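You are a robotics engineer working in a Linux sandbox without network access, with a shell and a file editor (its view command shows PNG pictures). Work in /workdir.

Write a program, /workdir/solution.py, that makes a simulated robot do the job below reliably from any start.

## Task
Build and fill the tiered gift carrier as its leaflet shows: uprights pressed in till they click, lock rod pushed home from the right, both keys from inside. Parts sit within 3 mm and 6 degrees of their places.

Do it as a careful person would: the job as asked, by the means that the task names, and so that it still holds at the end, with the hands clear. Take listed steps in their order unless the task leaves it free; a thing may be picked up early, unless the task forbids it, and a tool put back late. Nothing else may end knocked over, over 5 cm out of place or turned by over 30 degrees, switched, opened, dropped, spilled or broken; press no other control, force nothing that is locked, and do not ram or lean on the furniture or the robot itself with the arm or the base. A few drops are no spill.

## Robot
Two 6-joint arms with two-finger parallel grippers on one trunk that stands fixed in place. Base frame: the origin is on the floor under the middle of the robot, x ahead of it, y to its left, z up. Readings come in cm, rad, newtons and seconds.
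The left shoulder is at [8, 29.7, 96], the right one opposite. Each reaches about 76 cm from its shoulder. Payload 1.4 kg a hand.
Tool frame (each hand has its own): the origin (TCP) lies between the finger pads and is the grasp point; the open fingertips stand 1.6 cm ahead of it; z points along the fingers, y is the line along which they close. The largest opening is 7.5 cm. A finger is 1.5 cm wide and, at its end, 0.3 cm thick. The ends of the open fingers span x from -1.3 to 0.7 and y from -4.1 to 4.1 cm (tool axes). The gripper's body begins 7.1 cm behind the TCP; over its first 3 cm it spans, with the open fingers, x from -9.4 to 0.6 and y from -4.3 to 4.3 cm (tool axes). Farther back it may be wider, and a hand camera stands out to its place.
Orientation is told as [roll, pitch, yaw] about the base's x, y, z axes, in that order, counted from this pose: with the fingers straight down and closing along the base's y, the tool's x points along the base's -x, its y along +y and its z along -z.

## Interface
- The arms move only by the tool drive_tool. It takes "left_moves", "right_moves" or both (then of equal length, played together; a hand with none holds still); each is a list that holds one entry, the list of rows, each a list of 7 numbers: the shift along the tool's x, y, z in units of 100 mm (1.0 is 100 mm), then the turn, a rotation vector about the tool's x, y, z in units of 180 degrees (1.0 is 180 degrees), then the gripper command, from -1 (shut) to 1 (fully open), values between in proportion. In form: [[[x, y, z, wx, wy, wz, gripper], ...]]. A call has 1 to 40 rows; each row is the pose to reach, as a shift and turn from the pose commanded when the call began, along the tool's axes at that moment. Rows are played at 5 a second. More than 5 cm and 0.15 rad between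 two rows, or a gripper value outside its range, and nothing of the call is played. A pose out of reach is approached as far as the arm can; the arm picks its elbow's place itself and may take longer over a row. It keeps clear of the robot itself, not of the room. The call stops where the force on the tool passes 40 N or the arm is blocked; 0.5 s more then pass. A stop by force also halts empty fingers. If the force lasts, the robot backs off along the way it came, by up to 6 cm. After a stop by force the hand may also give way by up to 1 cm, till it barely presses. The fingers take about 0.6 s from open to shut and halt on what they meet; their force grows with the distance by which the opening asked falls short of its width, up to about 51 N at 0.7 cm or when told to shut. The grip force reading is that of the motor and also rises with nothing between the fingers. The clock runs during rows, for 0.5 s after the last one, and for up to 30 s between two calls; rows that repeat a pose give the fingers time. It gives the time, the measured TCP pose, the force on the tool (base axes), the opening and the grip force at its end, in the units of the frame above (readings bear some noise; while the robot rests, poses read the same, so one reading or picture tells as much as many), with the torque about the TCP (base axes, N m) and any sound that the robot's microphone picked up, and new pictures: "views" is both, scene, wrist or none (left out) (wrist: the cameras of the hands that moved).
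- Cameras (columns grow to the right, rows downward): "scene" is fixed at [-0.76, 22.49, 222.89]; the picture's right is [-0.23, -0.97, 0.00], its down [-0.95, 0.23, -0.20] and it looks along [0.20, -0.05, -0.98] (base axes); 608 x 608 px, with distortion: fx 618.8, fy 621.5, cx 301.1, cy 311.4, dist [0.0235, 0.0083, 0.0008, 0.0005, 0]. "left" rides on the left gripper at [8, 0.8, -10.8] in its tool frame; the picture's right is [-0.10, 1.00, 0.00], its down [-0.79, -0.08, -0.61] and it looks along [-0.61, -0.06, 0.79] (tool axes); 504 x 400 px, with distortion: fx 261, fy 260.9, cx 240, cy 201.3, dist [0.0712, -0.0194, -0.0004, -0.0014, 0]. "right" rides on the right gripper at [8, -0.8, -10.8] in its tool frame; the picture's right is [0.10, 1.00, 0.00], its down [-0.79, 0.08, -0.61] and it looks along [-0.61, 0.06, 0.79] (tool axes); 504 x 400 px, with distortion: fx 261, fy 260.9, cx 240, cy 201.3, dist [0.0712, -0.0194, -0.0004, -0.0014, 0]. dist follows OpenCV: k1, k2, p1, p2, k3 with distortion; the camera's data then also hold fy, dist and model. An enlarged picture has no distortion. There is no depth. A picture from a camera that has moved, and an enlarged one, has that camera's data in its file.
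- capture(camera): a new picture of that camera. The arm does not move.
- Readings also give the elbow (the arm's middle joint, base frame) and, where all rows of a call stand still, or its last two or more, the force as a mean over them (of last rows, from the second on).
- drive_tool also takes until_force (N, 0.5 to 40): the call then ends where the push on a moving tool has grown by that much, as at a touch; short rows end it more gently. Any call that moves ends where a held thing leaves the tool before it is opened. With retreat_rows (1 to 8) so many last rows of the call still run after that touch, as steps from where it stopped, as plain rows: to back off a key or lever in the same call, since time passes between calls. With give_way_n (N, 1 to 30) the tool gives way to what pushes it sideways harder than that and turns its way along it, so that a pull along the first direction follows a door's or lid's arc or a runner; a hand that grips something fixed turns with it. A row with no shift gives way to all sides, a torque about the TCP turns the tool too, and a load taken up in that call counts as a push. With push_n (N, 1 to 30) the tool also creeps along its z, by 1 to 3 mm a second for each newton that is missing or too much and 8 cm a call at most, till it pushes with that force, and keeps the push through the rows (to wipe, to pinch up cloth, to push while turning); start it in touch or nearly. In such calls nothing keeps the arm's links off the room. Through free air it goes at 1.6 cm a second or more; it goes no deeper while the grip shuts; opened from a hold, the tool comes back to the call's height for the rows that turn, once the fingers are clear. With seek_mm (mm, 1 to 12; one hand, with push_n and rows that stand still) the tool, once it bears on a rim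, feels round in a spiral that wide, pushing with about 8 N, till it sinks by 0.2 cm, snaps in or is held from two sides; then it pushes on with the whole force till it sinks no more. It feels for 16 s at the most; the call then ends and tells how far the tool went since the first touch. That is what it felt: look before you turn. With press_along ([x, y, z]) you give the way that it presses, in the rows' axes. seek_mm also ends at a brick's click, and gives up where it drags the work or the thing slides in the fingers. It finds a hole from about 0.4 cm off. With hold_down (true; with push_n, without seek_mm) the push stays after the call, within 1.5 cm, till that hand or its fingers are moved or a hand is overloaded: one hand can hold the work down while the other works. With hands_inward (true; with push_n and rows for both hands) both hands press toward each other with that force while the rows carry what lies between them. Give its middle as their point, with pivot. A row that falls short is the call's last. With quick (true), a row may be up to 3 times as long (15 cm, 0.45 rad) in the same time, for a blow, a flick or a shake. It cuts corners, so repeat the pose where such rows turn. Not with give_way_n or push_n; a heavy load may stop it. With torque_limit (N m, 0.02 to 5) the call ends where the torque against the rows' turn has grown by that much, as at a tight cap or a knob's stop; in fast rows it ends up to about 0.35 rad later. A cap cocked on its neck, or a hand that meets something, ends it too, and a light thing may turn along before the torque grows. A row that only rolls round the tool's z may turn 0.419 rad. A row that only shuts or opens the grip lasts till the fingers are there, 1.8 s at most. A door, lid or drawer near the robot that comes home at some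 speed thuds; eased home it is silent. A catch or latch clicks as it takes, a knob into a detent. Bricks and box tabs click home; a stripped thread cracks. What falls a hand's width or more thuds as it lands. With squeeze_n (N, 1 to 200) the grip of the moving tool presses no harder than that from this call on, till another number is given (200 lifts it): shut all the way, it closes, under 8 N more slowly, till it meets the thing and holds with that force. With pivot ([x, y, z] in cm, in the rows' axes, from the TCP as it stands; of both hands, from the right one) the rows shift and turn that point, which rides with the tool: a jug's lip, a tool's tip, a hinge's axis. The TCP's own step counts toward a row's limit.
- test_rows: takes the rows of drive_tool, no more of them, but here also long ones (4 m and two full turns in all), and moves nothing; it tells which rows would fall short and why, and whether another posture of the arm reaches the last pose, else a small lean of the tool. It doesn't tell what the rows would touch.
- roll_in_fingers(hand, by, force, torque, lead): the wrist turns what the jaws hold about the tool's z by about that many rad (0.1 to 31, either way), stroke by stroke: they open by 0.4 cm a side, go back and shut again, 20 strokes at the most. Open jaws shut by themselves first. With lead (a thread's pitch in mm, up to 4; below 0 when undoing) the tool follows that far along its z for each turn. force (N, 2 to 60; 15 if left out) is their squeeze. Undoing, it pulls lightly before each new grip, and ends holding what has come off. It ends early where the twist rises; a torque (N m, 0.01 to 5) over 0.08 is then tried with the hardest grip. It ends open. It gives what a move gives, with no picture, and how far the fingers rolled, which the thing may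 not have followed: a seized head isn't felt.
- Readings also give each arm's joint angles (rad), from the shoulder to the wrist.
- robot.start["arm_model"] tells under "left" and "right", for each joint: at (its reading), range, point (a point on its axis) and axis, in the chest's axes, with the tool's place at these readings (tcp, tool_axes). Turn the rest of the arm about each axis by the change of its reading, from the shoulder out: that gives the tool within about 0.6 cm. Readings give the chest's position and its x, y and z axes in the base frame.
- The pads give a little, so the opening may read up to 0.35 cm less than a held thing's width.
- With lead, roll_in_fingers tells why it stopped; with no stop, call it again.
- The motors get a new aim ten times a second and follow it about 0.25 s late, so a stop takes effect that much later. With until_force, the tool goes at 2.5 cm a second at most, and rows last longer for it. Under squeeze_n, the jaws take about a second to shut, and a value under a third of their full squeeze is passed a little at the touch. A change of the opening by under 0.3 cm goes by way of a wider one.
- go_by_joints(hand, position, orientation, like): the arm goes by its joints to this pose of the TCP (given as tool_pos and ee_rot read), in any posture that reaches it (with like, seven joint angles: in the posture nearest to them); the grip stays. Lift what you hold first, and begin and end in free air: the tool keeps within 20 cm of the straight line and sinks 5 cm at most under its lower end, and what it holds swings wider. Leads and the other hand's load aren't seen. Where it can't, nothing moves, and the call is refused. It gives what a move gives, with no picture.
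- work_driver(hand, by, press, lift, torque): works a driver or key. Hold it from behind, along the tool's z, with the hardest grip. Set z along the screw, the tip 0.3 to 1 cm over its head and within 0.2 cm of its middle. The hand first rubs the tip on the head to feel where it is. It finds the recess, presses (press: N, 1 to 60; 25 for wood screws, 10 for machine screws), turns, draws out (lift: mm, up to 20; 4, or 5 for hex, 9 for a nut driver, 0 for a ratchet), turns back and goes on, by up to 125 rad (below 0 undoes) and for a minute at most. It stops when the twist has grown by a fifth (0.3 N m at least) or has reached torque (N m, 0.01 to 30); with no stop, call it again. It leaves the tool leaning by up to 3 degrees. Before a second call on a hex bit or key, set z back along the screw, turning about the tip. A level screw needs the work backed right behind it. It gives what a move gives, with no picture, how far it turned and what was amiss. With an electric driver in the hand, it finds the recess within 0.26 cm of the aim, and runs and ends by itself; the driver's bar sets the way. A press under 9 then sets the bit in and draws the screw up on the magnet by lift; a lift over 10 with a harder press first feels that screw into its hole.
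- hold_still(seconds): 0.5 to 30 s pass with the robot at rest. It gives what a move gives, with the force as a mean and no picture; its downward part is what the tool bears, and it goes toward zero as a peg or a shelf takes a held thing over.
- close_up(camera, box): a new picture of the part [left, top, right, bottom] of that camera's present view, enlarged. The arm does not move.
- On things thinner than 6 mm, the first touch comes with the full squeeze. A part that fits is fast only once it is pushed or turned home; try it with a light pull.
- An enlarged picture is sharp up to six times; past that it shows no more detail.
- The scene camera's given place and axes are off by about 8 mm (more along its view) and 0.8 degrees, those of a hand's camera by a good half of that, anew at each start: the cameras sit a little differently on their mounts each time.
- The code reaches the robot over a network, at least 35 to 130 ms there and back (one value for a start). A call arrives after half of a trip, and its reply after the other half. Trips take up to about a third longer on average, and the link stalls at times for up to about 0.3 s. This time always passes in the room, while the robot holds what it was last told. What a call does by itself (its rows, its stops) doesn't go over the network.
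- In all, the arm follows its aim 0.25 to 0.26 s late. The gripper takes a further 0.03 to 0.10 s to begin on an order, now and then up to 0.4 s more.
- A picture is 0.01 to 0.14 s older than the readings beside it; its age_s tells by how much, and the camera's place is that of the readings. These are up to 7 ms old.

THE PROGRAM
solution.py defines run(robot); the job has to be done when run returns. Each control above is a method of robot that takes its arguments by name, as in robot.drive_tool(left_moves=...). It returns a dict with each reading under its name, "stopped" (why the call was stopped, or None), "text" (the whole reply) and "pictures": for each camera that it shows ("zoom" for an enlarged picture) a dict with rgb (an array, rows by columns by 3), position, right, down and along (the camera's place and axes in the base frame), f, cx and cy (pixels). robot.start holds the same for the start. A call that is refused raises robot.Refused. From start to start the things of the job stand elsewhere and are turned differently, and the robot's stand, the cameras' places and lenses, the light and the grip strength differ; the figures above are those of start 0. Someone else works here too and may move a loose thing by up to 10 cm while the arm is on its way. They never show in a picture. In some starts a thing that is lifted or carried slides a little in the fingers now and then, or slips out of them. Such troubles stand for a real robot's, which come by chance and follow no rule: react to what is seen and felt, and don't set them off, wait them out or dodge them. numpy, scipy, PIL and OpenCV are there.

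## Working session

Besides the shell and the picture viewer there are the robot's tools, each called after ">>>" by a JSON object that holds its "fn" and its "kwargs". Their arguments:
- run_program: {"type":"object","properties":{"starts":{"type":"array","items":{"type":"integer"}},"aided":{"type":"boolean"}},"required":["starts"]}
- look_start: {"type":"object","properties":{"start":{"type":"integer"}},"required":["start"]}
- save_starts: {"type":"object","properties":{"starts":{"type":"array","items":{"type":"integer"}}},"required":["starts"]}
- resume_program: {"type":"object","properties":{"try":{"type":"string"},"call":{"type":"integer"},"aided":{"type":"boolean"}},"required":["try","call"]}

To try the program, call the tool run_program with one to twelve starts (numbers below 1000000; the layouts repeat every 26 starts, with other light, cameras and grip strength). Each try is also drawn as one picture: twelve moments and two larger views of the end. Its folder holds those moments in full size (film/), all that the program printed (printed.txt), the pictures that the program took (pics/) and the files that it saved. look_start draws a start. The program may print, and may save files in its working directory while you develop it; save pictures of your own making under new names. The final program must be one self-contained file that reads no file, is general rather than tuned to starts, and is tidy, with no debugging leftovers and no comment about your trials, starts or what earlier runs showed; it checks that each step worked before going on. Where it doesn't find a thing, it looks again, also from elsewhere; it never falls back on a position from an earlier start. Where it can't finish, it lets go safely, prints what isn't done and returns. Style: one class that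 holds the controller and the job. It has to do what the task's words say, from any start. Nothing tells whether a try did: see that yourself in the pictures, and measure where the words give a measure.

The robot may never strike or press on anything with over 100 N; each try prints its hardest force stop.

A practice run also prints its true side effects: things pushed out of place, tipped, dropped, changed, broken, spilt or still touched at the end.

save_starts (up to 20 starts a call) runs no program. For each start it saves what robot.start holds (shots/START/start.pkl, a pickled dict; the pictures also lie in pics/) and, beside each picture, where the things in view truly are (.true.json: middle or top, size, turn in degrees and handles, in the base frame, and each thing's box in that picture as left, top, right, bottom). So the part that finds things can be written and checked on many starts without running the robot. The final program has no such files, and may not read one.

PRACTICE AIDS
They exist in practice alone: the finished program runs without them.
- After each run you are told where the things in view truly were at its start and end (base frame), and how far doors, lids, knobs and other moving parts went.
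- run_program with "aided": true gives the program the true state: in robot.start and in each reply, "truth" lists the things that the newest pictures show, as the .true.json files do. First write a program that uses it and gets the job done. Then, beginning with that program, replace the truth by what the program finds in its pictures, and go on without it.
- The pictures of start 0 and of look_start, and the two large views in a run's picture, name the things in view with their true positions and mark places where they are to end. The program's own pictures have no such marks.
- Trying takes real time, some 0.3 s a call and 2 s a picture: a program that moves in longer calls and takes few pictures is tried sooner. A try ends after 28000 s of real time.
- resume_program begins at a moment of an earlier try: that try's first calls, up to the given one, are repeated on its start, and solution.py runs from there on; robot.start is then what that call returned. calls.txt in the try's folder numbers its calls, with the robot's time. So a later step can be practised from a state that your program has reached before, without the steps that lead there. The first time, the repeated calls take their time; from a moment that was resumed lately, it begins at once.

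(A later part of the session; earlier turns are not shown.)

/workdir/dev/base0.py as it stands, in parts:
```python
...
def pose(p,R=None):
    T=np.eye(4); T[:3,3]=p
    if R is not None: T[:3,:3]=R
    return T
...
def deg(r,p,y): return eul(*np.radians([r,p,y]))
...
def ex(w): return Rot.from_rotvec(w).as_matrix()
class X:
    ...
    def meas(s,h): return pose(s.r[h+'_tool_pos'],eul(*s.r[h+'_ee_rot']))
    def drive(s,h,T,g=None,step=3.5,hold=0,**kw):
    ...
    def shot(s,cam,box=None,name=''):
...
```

```bash
cd /workdir/runs/004_start4; python3 -c "
import cv2,numpy as np
ims=[cv2.imread(f) for f in ['s00_a.png','s01_full.png','s02_mid.png']]
cv2.imwrite('../../tmp/a.png',np.hstack([i[:396] for i in ims]))
import pickle
for f in ['s00_a','s01_full','s02_mid']:
    p=pickle.load(open(f+'.pkl','rb'))['pic']; print({k:v for k,v in p.items() if k!='rgb'})
"
```

```text
{'position': array([ 27.7 ,   8.59, 103.07]), 'right': array([ 0.1018,  0.9948, -0.    ]), 'down': array([ 0.787 , -0.0805,  0.6116]), 'along': array([ 0.6084, -0.0623, -0.7911]), 'f': 261.0, 'cx': 240.0, 'cy': 201.3, 'fy': 260.9, 'dist': array([ 0.0712, -0.0194, -0.0004, -0.0014,  0.    ]), 'model': 'radial', 'age_s': 0.04}
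{'position': array([ 27.7 ,   8.59, 103.07]), 'right': array([ 1.020e-01,  9.948e-01, -3.000e-04]), 'down': array([ 0.7868, -0.0804,  0.6119]), 'along': array([ 0.6087, -0.0627, -0.7909]), 'f': 266.6, 'cx': 243.5, 'cy': 198.7, 'age_s': 0.026}
{'position': array([ 27.7 ,   8.59, 103.07]), 'right': array([ 1.021e-01,  9.948e-01, -4.000e-04]), 'down': array([ 0.7868, -0.0804,  0.6119]), 'along': array([ 0.6087, -0.0628, -0.7909]), 'f': 521.0, 'cx': 251.6, 'cy': 200.1, 'age_s': 0.046}
```

View /workdir/tmp/a.png

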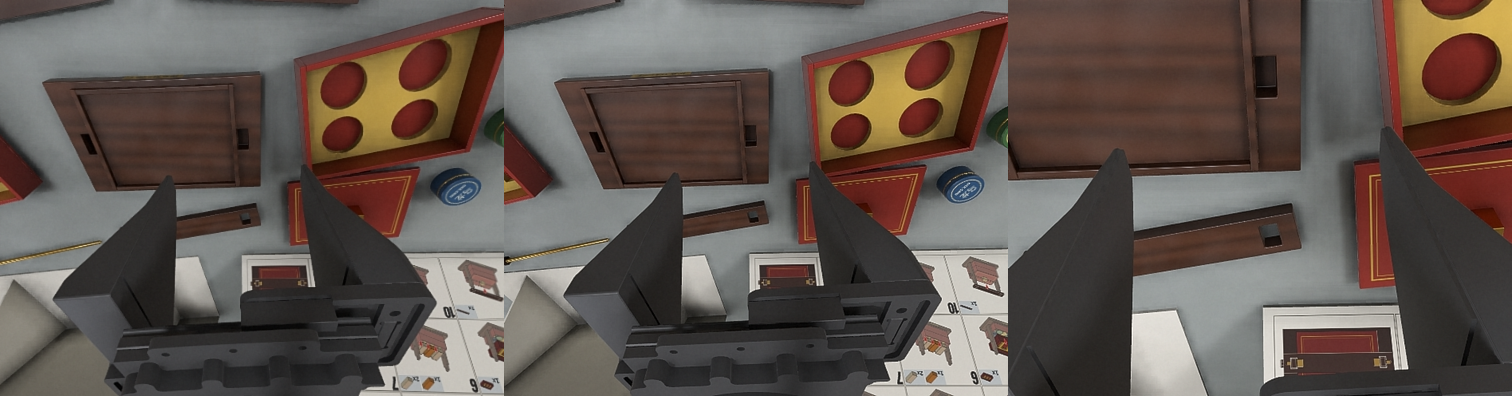

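```bash
cd /workdir; cat > dev/kin0.py <<'EOF'
class Kin:
    def __init__(s,m,chest=(0,0,96.)):
        k=[0,1,3,4,5,6]
        s.at=np.array(m['at'])[k]; s.ax=np.array(m['axis'])[k]; s.ax/=np.linalg.norm(s.ax,axis=1)[:,None]
        s.pt=np.array(m['point'])[k]+chest; s.rng=np.array(m['range'])[k]
        s.T0=pose(np.array(m['tcp'])+chest,Rot.from_matrix(np.array(m['tool_axes']).T).as_matrix())
    def chain(s,q):
        R=np.eye(3); t=np.zeros(3); A=[]; P=[]
        for a,p,d in zip(s.ax,s.pt,q-s.at):
            A.append(R@a); P.append(R@p+t)
            r=cv2.Rodrigues(a*d)[0]; t=t+R@(p-r@p); R=R@r
        return pose(t,R)@s.T0,np.array(A),np.array(P)
    def ik(s,T,q,it=60):
        q=np.array(q,float)
        for i in range(it):
            F,A,P=s.chain(q)
            e=np.r_[T[:3,3]-F[:3,3],15*cv2.Rodrigues(T[:3,:3]@F[:3,:3].T)[0].ravel()]
            if np.abs(e).max()<0.01: return q
            J=np.vstack([np.cross(A,F[:3,3]-P).T,15*A.T])
            d=np.linalg.solve(J.T@J+0.5*np.eye(6),J.T@e); d*=min(1,0.5/np.abs(d).max())
            q=np.clip(q+d,s.rng[:,0],s.rng[:,1])
        return None
EOF
cat dev/base0.py dev/kin0.py > tmp/k.py; cat >> tmp/k.py <<'EOF'
s=pickle.load(open('shots/4/start.pkl','rb'))
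K={h:Kin(s['arm_model'][h]) for h in ('left','right')}
log=pickle.load(open('runs/004_start4/log.pkl','rb'))
for l in log[:2]:
    q=np.array(l['r']['left_joint angles'])[[0,1,3,4,5,6]]
    print(K['left'].chain(q)[0][:3,3],l['r']['left_tool_pos'])
k=K['left']
F,A,P=k.chain(np.array([0,0,np.pi/2,np.pi/2,np.pi/2,0])); print(np.round(F,3),np.round(A,3),np.round(P,2),sep='\n')
k=K['right']
F,A,P=k.chain(np.array([0,0,np.pi/2,np.pi/2,np.pi/2,0])); print(np.round(F,3),np.round(A,3),np.round(P,2),sep='\n')
k=K['left']
for z in (75,85,95):
  print('z',z)
  for r in (20,25,30,35,40,45,50,55,60,65,70):
    ok=[t for t in range(-60,91,5) if k.ik(pose([6+r,30,z],deg(0,-t,0)),k.at) is not None]
    print(r,(ok[0],ok[-1]) if ok else None,end='; ')
  print()
EOF
python3 tmp/k.py
```

```text
[35.60941385  7.78256293 92.23828507] [35.58, 7.76, 92.22]
[35.86666023  7.76519829 92.11172845] [35.83, 7.76, 92.12]
[[ -1.      0.     -0.     28.102]
 [  0.      1.     -0.     29.998]
 [  0.     -0.     -1.    104.367]
 [  0.      0.      0.      1.   ]]
[[ 0.  0. -1.]
 [ 0.  1.  0.]
 [ 0.  1. -0.]
 [ 0.  1. -0.]
 [ 1. -0.  0.]
 [ 0.  0.  1.]]
[[  6.    30.    91.91]
 [  8.    29.99  96.  ]
 [  8.    30.   122.4 ]
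 [ 32.5   29.99 128.4 ]
 [ 36.45  30.   120.99]
 [ 32.5   30.   117.47]]
[[ -1.     -0.      0.     28.103]
 [ -0.      1.     -0.    -29.996]
 [ -0.     -0.     -1.    104.374]
 [  0.      0.      0.      1.   ]]
[[ 0.  0.  1.]
 [ 0.  1.  0.]
 [ 0.  1. -0.]
 [ 0.  1. -0.]
 [-1.  0. -0.]
 [ 0.  0. -1.]]
[[  6.   -30.    91.91]
 [  8.   -30.    96.  ]
 [  8.   -30.   122.4 ]
 [ 32.5  -30.   128.4 ]
 [ 36.45 -30.   121.  ]
 [ 32.51 -30.   117.47]]
z 75
20 (-60, 30); 25 (-50, 45); 30 (-40, 55); 35 (-30, 60); 40 (-20, 65); 45 (-10, 70); 50 (5, 75); 55 (15, 85); 60 (30, 90); 65 (40, 90); 70 (55, 90); 
z 85
20 (-50, 45); 25 (-40, 55); 30 (-30, 65); 35 (-20, 75); 40 (-10, 75); 45 (-5, 80); 50 (10, 85); 55 (20, 90); 60 (30, 90); 65 (45, 90); 70 (55, 90); 
z 95
20 (-25, 70); 25 (-20, 75); 30 (-15, 80); 35 (-5, 90); 40 (0, 90); 45 (10, 90); 50 (15, 90); 55 (30, 90); 60 (40, 90); 65 (50, 90); 70 (60, 90); 
```

```bash
cd /workdir; cat dev/base0.py dev/kin0.py > solution.py; cat >> solution.py <<'EOF'
def run(robot):
    x=X(robot)
    K={h:Kin(robot.start['arm_model'][h]) for h in ('left','right')}
    def campose(p): return pose(p['position'],np.array([p['right'],p['down'],p['along']]).T)
    cams=robot.start['pictures']
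    HC={h:np.linalg.inv(x.meas(h))@campose(cams[h]) for h in ('left','right')}
    def zoom(cam,P,rad,name):
        p=cams[cam]; C=campose(p) if cam=='scene' else x.meas(cam)@HC[cam]
        c=np.linalg.inv(C)@np.r_[P,1]; u=p['f']*c[0]/c[2]+p['cx']; v=p['f']*c[1]/c[2]+p['cy']
        H,W=p['rgb'].shape[:2]; hw=min(max(p['f']*rad/c[2],W/12),W/2); hh=hw*H/W
        u=np.clip(u,hw,W-hw); v=np.clip(v,hh,H-hh)
        x.shot(cam,[int(u-hw),int(v-hh),int(u+hw),int(v+hh)],name)
    def go(h,p,r,pp,y):
        T=pose(p,ex([0,0,0])@Rot.from_euler('y',pp,degrees=True).as_matrix()@Rot.from_euler('x',r,degrees=True).as_matrix()@deg(0,0,y))
        if K[h].ik(T,K[h].at) is None: print('no ik',h,p,r,pp,y); return False
        x.drive(h,T,hold=1); return True
    go('left',[20,62,100],0,0,40); go('right',[20,-62,100],0,0,-40)
    zoom('scene',[42,0,75],48,'all')
    for n,P,r in [('base',[39,-1,75],14),('round',[38.1,22,76],12),('slot',[37.9,-27.7,76],12),('lid',[53,20.5,75],12),('bar',[53.2,-2.4,75],13),('rod',[55.9,-27.8,75],13),('up1',[26.3,11.1,75],12),('up2',[24.6,-10.5,75],12),('key1',[24.8,-24.2,75],5),('key2',[35.6,-41.1,75],5),('tins',[46,35,75],10),('fing',[48.9,-39.2,75],8)]:
        zoom('scene',P,r,'sc_'+n)
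    B=[39,-1,75.5]
    for h,sg in (('left',1),('right',-1)):
        go(h,[30,sg*25,100],0,0,0)
        for i,(p,r,pp,y) in enumerate([([36,-1,92],0,0,0),([36,-1,84],0,-15,0),([28,-1,82],0,-35,0),([38,-1+5*sg,90],-20*sg,-10,-50*sg),([38,-1+9*sg,84],-35*sg,0,-80*sg),([40,-1,98],0,-15,30*sg),([42,-1-6*sg,92],-10*sg,-25,70*sg)]):
            if go(h,p,r,pp,y): zoom(h,B,17,h+'_base%d'%i)
        go(h,[30,sg*25,95],0,0,0)
        if h=='left':
            go(h,[26,22,80],0,-38,0); zoom(h,[38.1,22,76],12,'lo_round'); zoom(h,[32,22,76],5,'lo_round2')
            go(h,[30,22,92],0,-10,0); go(h,[38,22,86],0,-5,0); zoom(h,[38.1,22,76],12,'hi_round')
            go(h,[47,32,84],-30,-20,-70); zoom(h,[53,20.5,75],11,'lid'); zoom(h,[53,20.5,76],4,'knob')
            go(h,[40,30,90],0,0,0); go(h,[28,11,90],0,0,0); go(h,[28,11,82],0,0,0); zoom(h,[26.3,11.1,75],13,'up'); zoom(h,[28,19,75],4,'up_b'); zoom(h,[24.6,3,75],4,'up_t')
            go(h,[22,11,80],0,-30,0); zoom(h,[26.3,11.1,75],13,'uplo'); zoom(h,[28,19,75],4,'uplo_b'); zoom(h,[24.6,3,75],4,'uplo_t')
            go(h,[25,30,95],0,0,0); go(h,[20,55,100],0,0,30)
        else:
            go(h,[38,-28,86],0,-5,0); zoom(h,[37.9,-27.7,76],12,'hi_slot')
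            go(h,[26,-24,90],0,0,0); go(h,[26,-24,80],0,0,0); zoom(h,[24.8,-24.2,75],4,'key_a')
            go(h,[26,-26,80],30,0,80); zoom(h,[24.8,-24.2,75],4,'key_b')
            go(h,[26,-26,90],0,0,0)
    # gripper seen from the other hand and the scene
    go('right',[34,-8,95],0,0,0); go('left',[32,14,92],-45,0,-90); zoom('left',[36,-8,104],22,'grip_side'); zoom('left',[34,-8,96],6,'grip_tip')
    go('right',[34,-8,95],0,0,85); zoom('left',[34,-8,104],22,'grip_back')
    x.drive('right',x.cmd['right'],g=-1,hold=3); zoom('left',[34,-8,104],22,'grip_back_shut'); x.shot('right',[0,0,504,400],'own_shut'); x.shot('right',[190,150,290,230],'own_shut_z')
    pickle.dump(x.log,open('log.pkl','wb'))
EOF
sed -i "s/        print(h,'t',s.r\['time'\].*/        if s.r['stopped']: print(h,T[:3,3],s.r['stopped'])/; s/        print('shot'.*//" solution.py dev/base0.py
```

```text
(no output)
```

>>> {"fn": "run_program", "kwargs": {"starts": [4], "aided": true}}

```text
start 4: the program ran to its end; ended at 99 s after 86 calls; force stops 0; side effects: none; picture: runs/005_start4/film.png
truly, at the start (base frame, cm): carrier base middle [39.0, -1.0, 75.2], turned -96.0 degrees; round-welled tray middle [38.1, 22.0, 76.2], turned -85.0 degrees; slotted tray middle [37.9, -27.7, 76.2], turned -83.0 degrees; little tea tin middle [26.5, 36.2, 75.3], turned -44.0 degrees; little tea tin middle [50.4, 33.1, 75.3], turned -32.0 degrees; little tea tin middle [43.0, 36.5, 75.3], turned 28.0 degrees; wrapped tea finger middle [48.9, -39.2, 75.1], turned 3.0 degrees; wrapped tea finger middle [35.4, -52.1, 75.1], turned -126.0 degrees; wrapped tea finger middle [53.5, -49.8, 75.1], turned 154.0 degrees; carrier lid middle [53.0, 20.5, 75.7], turned -90.0 degrees;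 lock rod middle [55.9, -27.8, 74.5], turned -84.0 degrees; carrier handle bar middle [53.2, -2.4, 74.6], turned -85.0 degrees; brass handle key middle [24.8, -24.2, 74.8], turned 4.0 degrees; brass handle key middle [35.6, -41.1, 74.8], turned -133.0 degrees; carrier upright middle [26.3, 11.1, 74.6], turned -102.0 degrees; carrier upright middle [24.6, -10.5, 74.6], turned -90.0 degrees
truly, at the end (base frame, cm): carrier base middle [39.0, -1.0, 75.2], turned -96.0 degrees; round-welled tray middle [38.1, 22.0, 76.2], turned -85.0 degrees; slotted tray middle [41.4, -23.2, 76.2], turned -84.0 degrees; little tea tin middle [26.5, 36.2, 75.3], turned -44.0 degrees; little tea tin middle [50.4, 33.1, 75.3], turned -32.0 degrees; little tea tin middle [43.0, 36.5, 75.3], turned 28.0 degrees; wrapped tea finger middle [48.9, -39.2, 75.1], turned 3.0 degrees; wrapped tea finger middle [35.4, -52.1, 75.1], turned -126.0 degrees; wrapped tea finger middle [53.5, -49.8, 75.1], turned 154.0 degrees; carrier lid middle [53.0, 20.5, 75.7], turned -90.0 degrees; lock rod middle [55.9, -27.8, 74.5], turned -84.0 degrees; carrier handle bar middle [53.2, -2.4, 74.6], turned -85.0 degrees; brass handle key middle [35.6, -41.1, 74.8], turned -133.0 degrees; carrier upright middle [26.3, 11.1, 74.6], turned -102.0 degrees; carrier upright middle [24.6, -10.5, 74.6], turned -90.0 degrees; leaflet middle [70.1, -24.0, 87.3], turned 90.0 degrees
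```

```bash
cd /workdir; cat runs/005*/printed.txt | cut -c1-200; ls runs/005_start4/*.png | xargs -n1 basename | tr '\n' ' '; cat > dev/mont.py <<'EOF'
import sys,cv2,numpy as np,os
out,cols=sys.argv[1],int(sys.argv[2]); scale=float(os.environ.get('S',1))
ims=[]
for f in sys.argv[3:]:
    i=cv2.imread(f)
    if os.environ.get('G'): i=(255*(i/255.)**float(os.environ['G'])).astype(np.uint8)
    if scale!=1: i=cv2.resize(i,None,fx=scale,fy=scale,interpolation=cv2.INTER_AREA if scale<1 else cv2.INTER_CUBIC)
    cv2.putText(i,os.path.basename(f)[:-4],(3,14),0,0.45,(0,255,255),1); ims.append(i)
H=max(i.shape[0] for i in ims); W=max(i.shape[1] for i in ims)
rows=(len(ims)+cols-1)//cols; M=np.zeros((rows*H,cols*W,3),np.uint8)
for k,i in enumerate(ims): M[k//cols*H:k//cols*H+i.shape[0],k%cols*W:k%cols*W+i.shape[1]]=i
cv2.imwrite(out,M)
EOF
cd runs/005_start4; G=0.7 python3 ../../dev/mont.py ../../tmp/a.png 3 s*_lo_round*.png s*hi_round.png s*_lid.png s*knob.png s*_up_b.png s*_up_t.png s*uplo_*.png s*key_*.png
```

```text
film.png s00_all.png s01_sc_base.png s02_sc_round.png s03_sc_slot.png s04_sc_lid.png s05_sc_bar.png s06_sc_rod.png s07_sc_up1.png s08_sc_up2.png s09_sc_key1.png s10_sc_key2.png s11_sc_tins.png s12_sc_fing.png s13_left_base0.png s14_left_base1.png s15_left_base2.png s16_left_base3.png s17_left_base4.png s18_left_base5.png s19_left_base6.png s20_lo_round.png s21_lo_round2.png s22_hi_round.png s23_lid.png s24_knob.png s25_up.png s26_up_b.png s27_up_t.png s28_uplo.png s29_uplo_b.png s30_uplo_t.png s31_right_base0.png s32_right_base1.png s33_right_base2.png s34_right_base3.png s35_right_base4.png s36_right_base5.png s37_right_base6.png s38_hi_slot.png s39_key_a.png s40_key_b.png s41_grip_side.png s42_grip_tip.png s43_grip_back.png s44_grip_back_shut.png s45_own_shut.png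 s46_own_shut_z.png 
```

View /workdir/tmp/a.png

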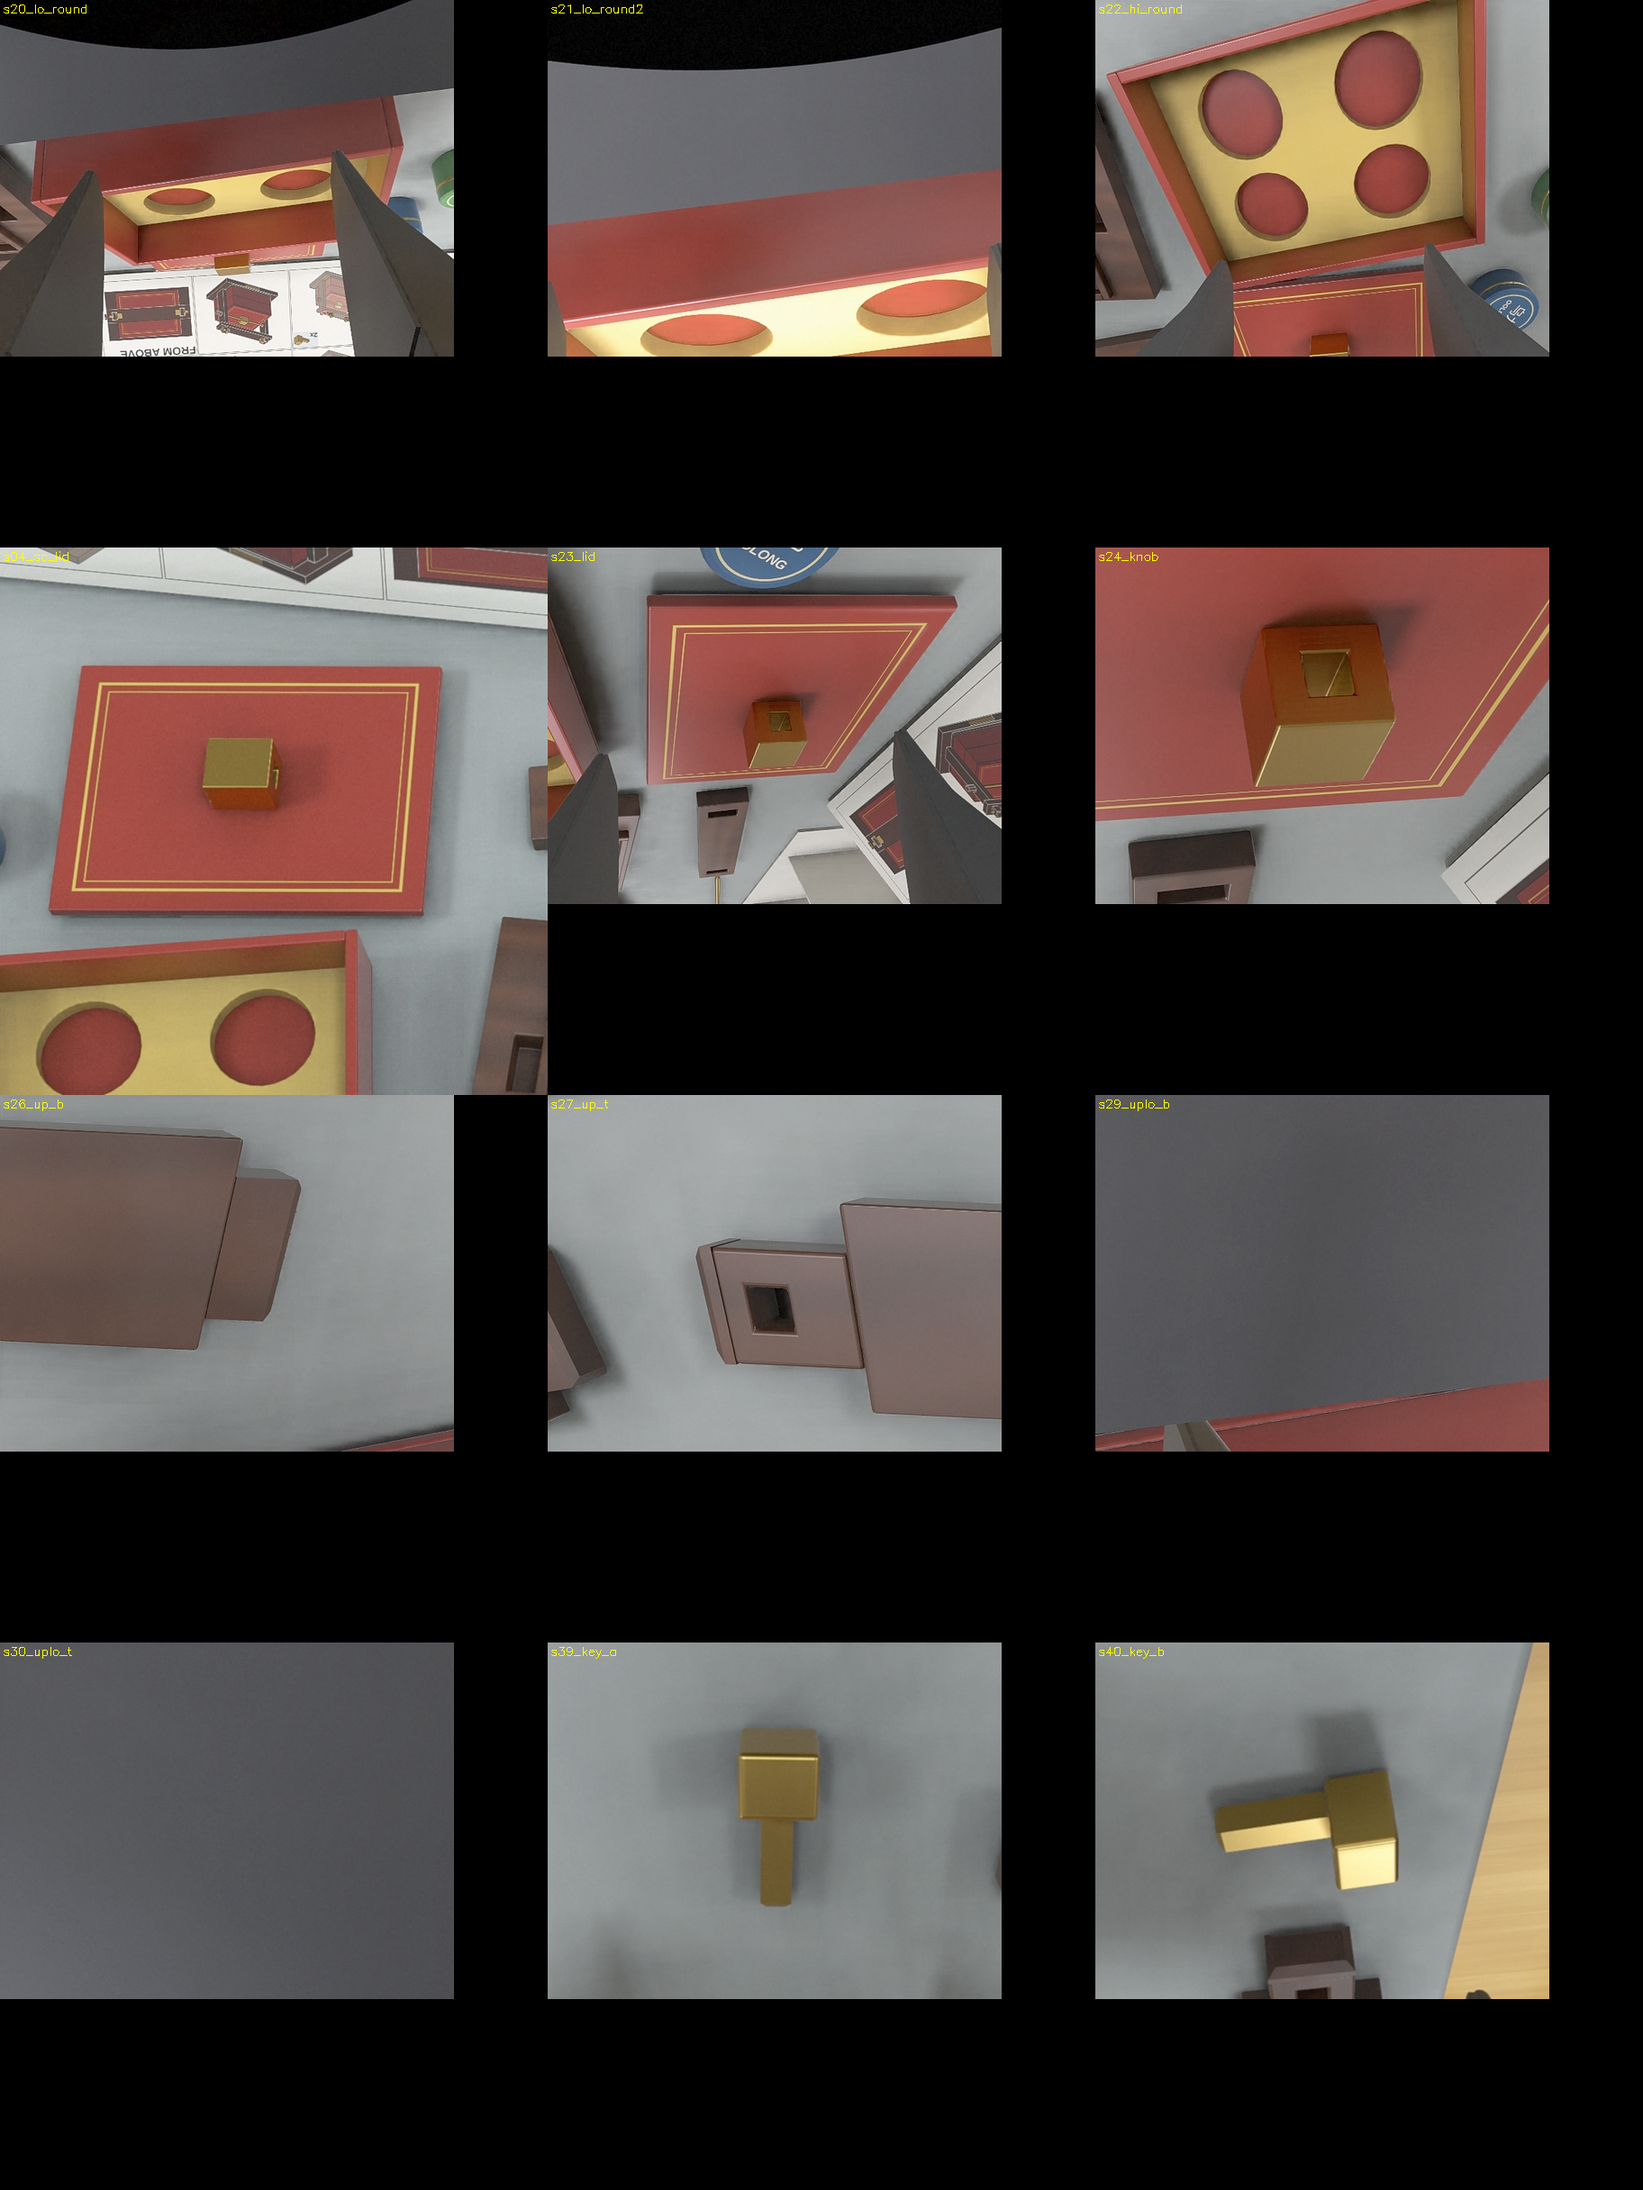

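```bash
cd /workdir/runs/005_start4; G=0.6 python3 ../../dev/mont.py ../../tmp/a.png 3 s41* s42*png s43*png s44*png s45*png s46*png s14*png s17*png s19*png 2>/dev/null || G=0.6 python3 ../../dev/mont.py ../../tmp/a.png 3 s41*png s42*png s43*png s44*png s45*png s46*png s14*png s17*png s19*png
```

```text
(no output)
```

View /workdir/tmp/a.png

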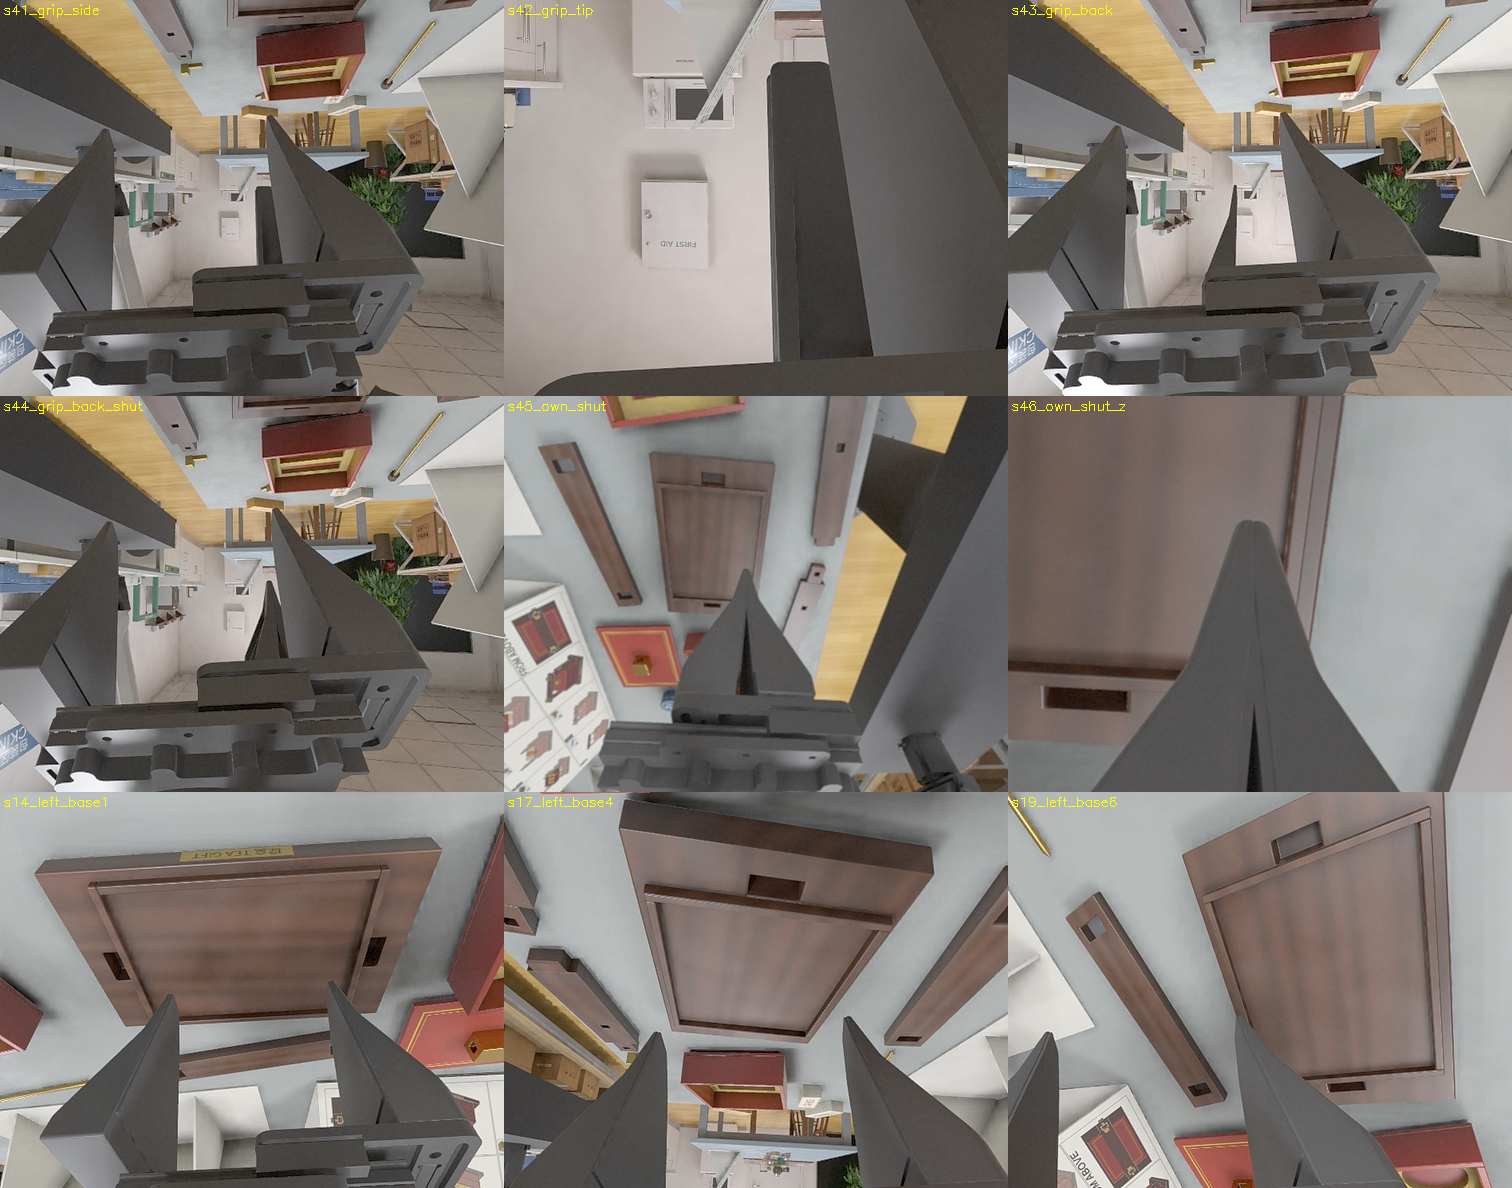

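```bash
cd /workdir; cat > dev/rect.py <<'EOF'
import pickle,numpy as np,cv2,glob
def load(pat): return pickle.load(open(glob.glob(pat)[0],'rb'))
def rect(p,c,z,yaw,w,h,s=40,grid=True):
    u,v=np.meshgrid((np.arange(int(w*s))+.5)/s-w/2,h/2-(np.arange(int(h*s))+.5)/s)
    a=np.radians(yaw); P=np.stack([c[0]+u*np.cos(a)-v*np.sin(a),c[1]+u*np.sin(a)+v*np.cos(a),u*0+z],-1)-p['position']
    d=P@p['along']; mx=p['f']*(P@p['right'])/d+p['cx']; my=p['f']*(P@p['down'])/d+p['cy']
    im=cv2.remap(p['rgb'][...,::-1],mx.astype('f'),my.astype('f'),cv2.INTER_CUBIC)
    return (255*(im/255.)**0.65).astype(np.uint8)
EOF
cat > tmp/r.py <<'EOF'
import sys; sys.path.insert(0,'dev')
from rect import *
D='runs/005_start4/'
def g(n): return load(D+'s*_'+n+'.pkl')['pic']
o=np.array([0,0])
ims=[rect(g('sc_base'),[39,-1],75.8,-96,24,16),rect(g('sc_round'),[38.1,22],76.2,-85,20,16),
rect(g('sc_slot'),[37.9,-27.7],76.2,-83,24,16),rect(g('sc_lid'),[53,20.5],75,-90,20,16)]
a=np.vstack([np.hstack(ims[:2]),np.hstack(ims[2:])])
b=np.hstack([np.vstack([rect(g('sc_up2'),[24.6,-10.5],75.2,-90,24,7),rect(g('sc_bar'),[53.2,-2.4],75.2,-85,24,7),rect(g('sc_rod'),[55.9,-27.8],74.5,-84,24,6)]),np.zeros((800,800,3),np.uint8)])
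b[:400,960:1360]=rect(g('sc_key1'),[24.8,-24.2],75.6,4,10,10)
b[400:,960:1560]=rect(g('sc_fing'),[48.9,-39.2],76.2,93,15,10)
cv2.imwrite('tmp/a.png',np.vstack([a,b]))
EOF
python3 tmp/r.py
```

```text
(no output)
```

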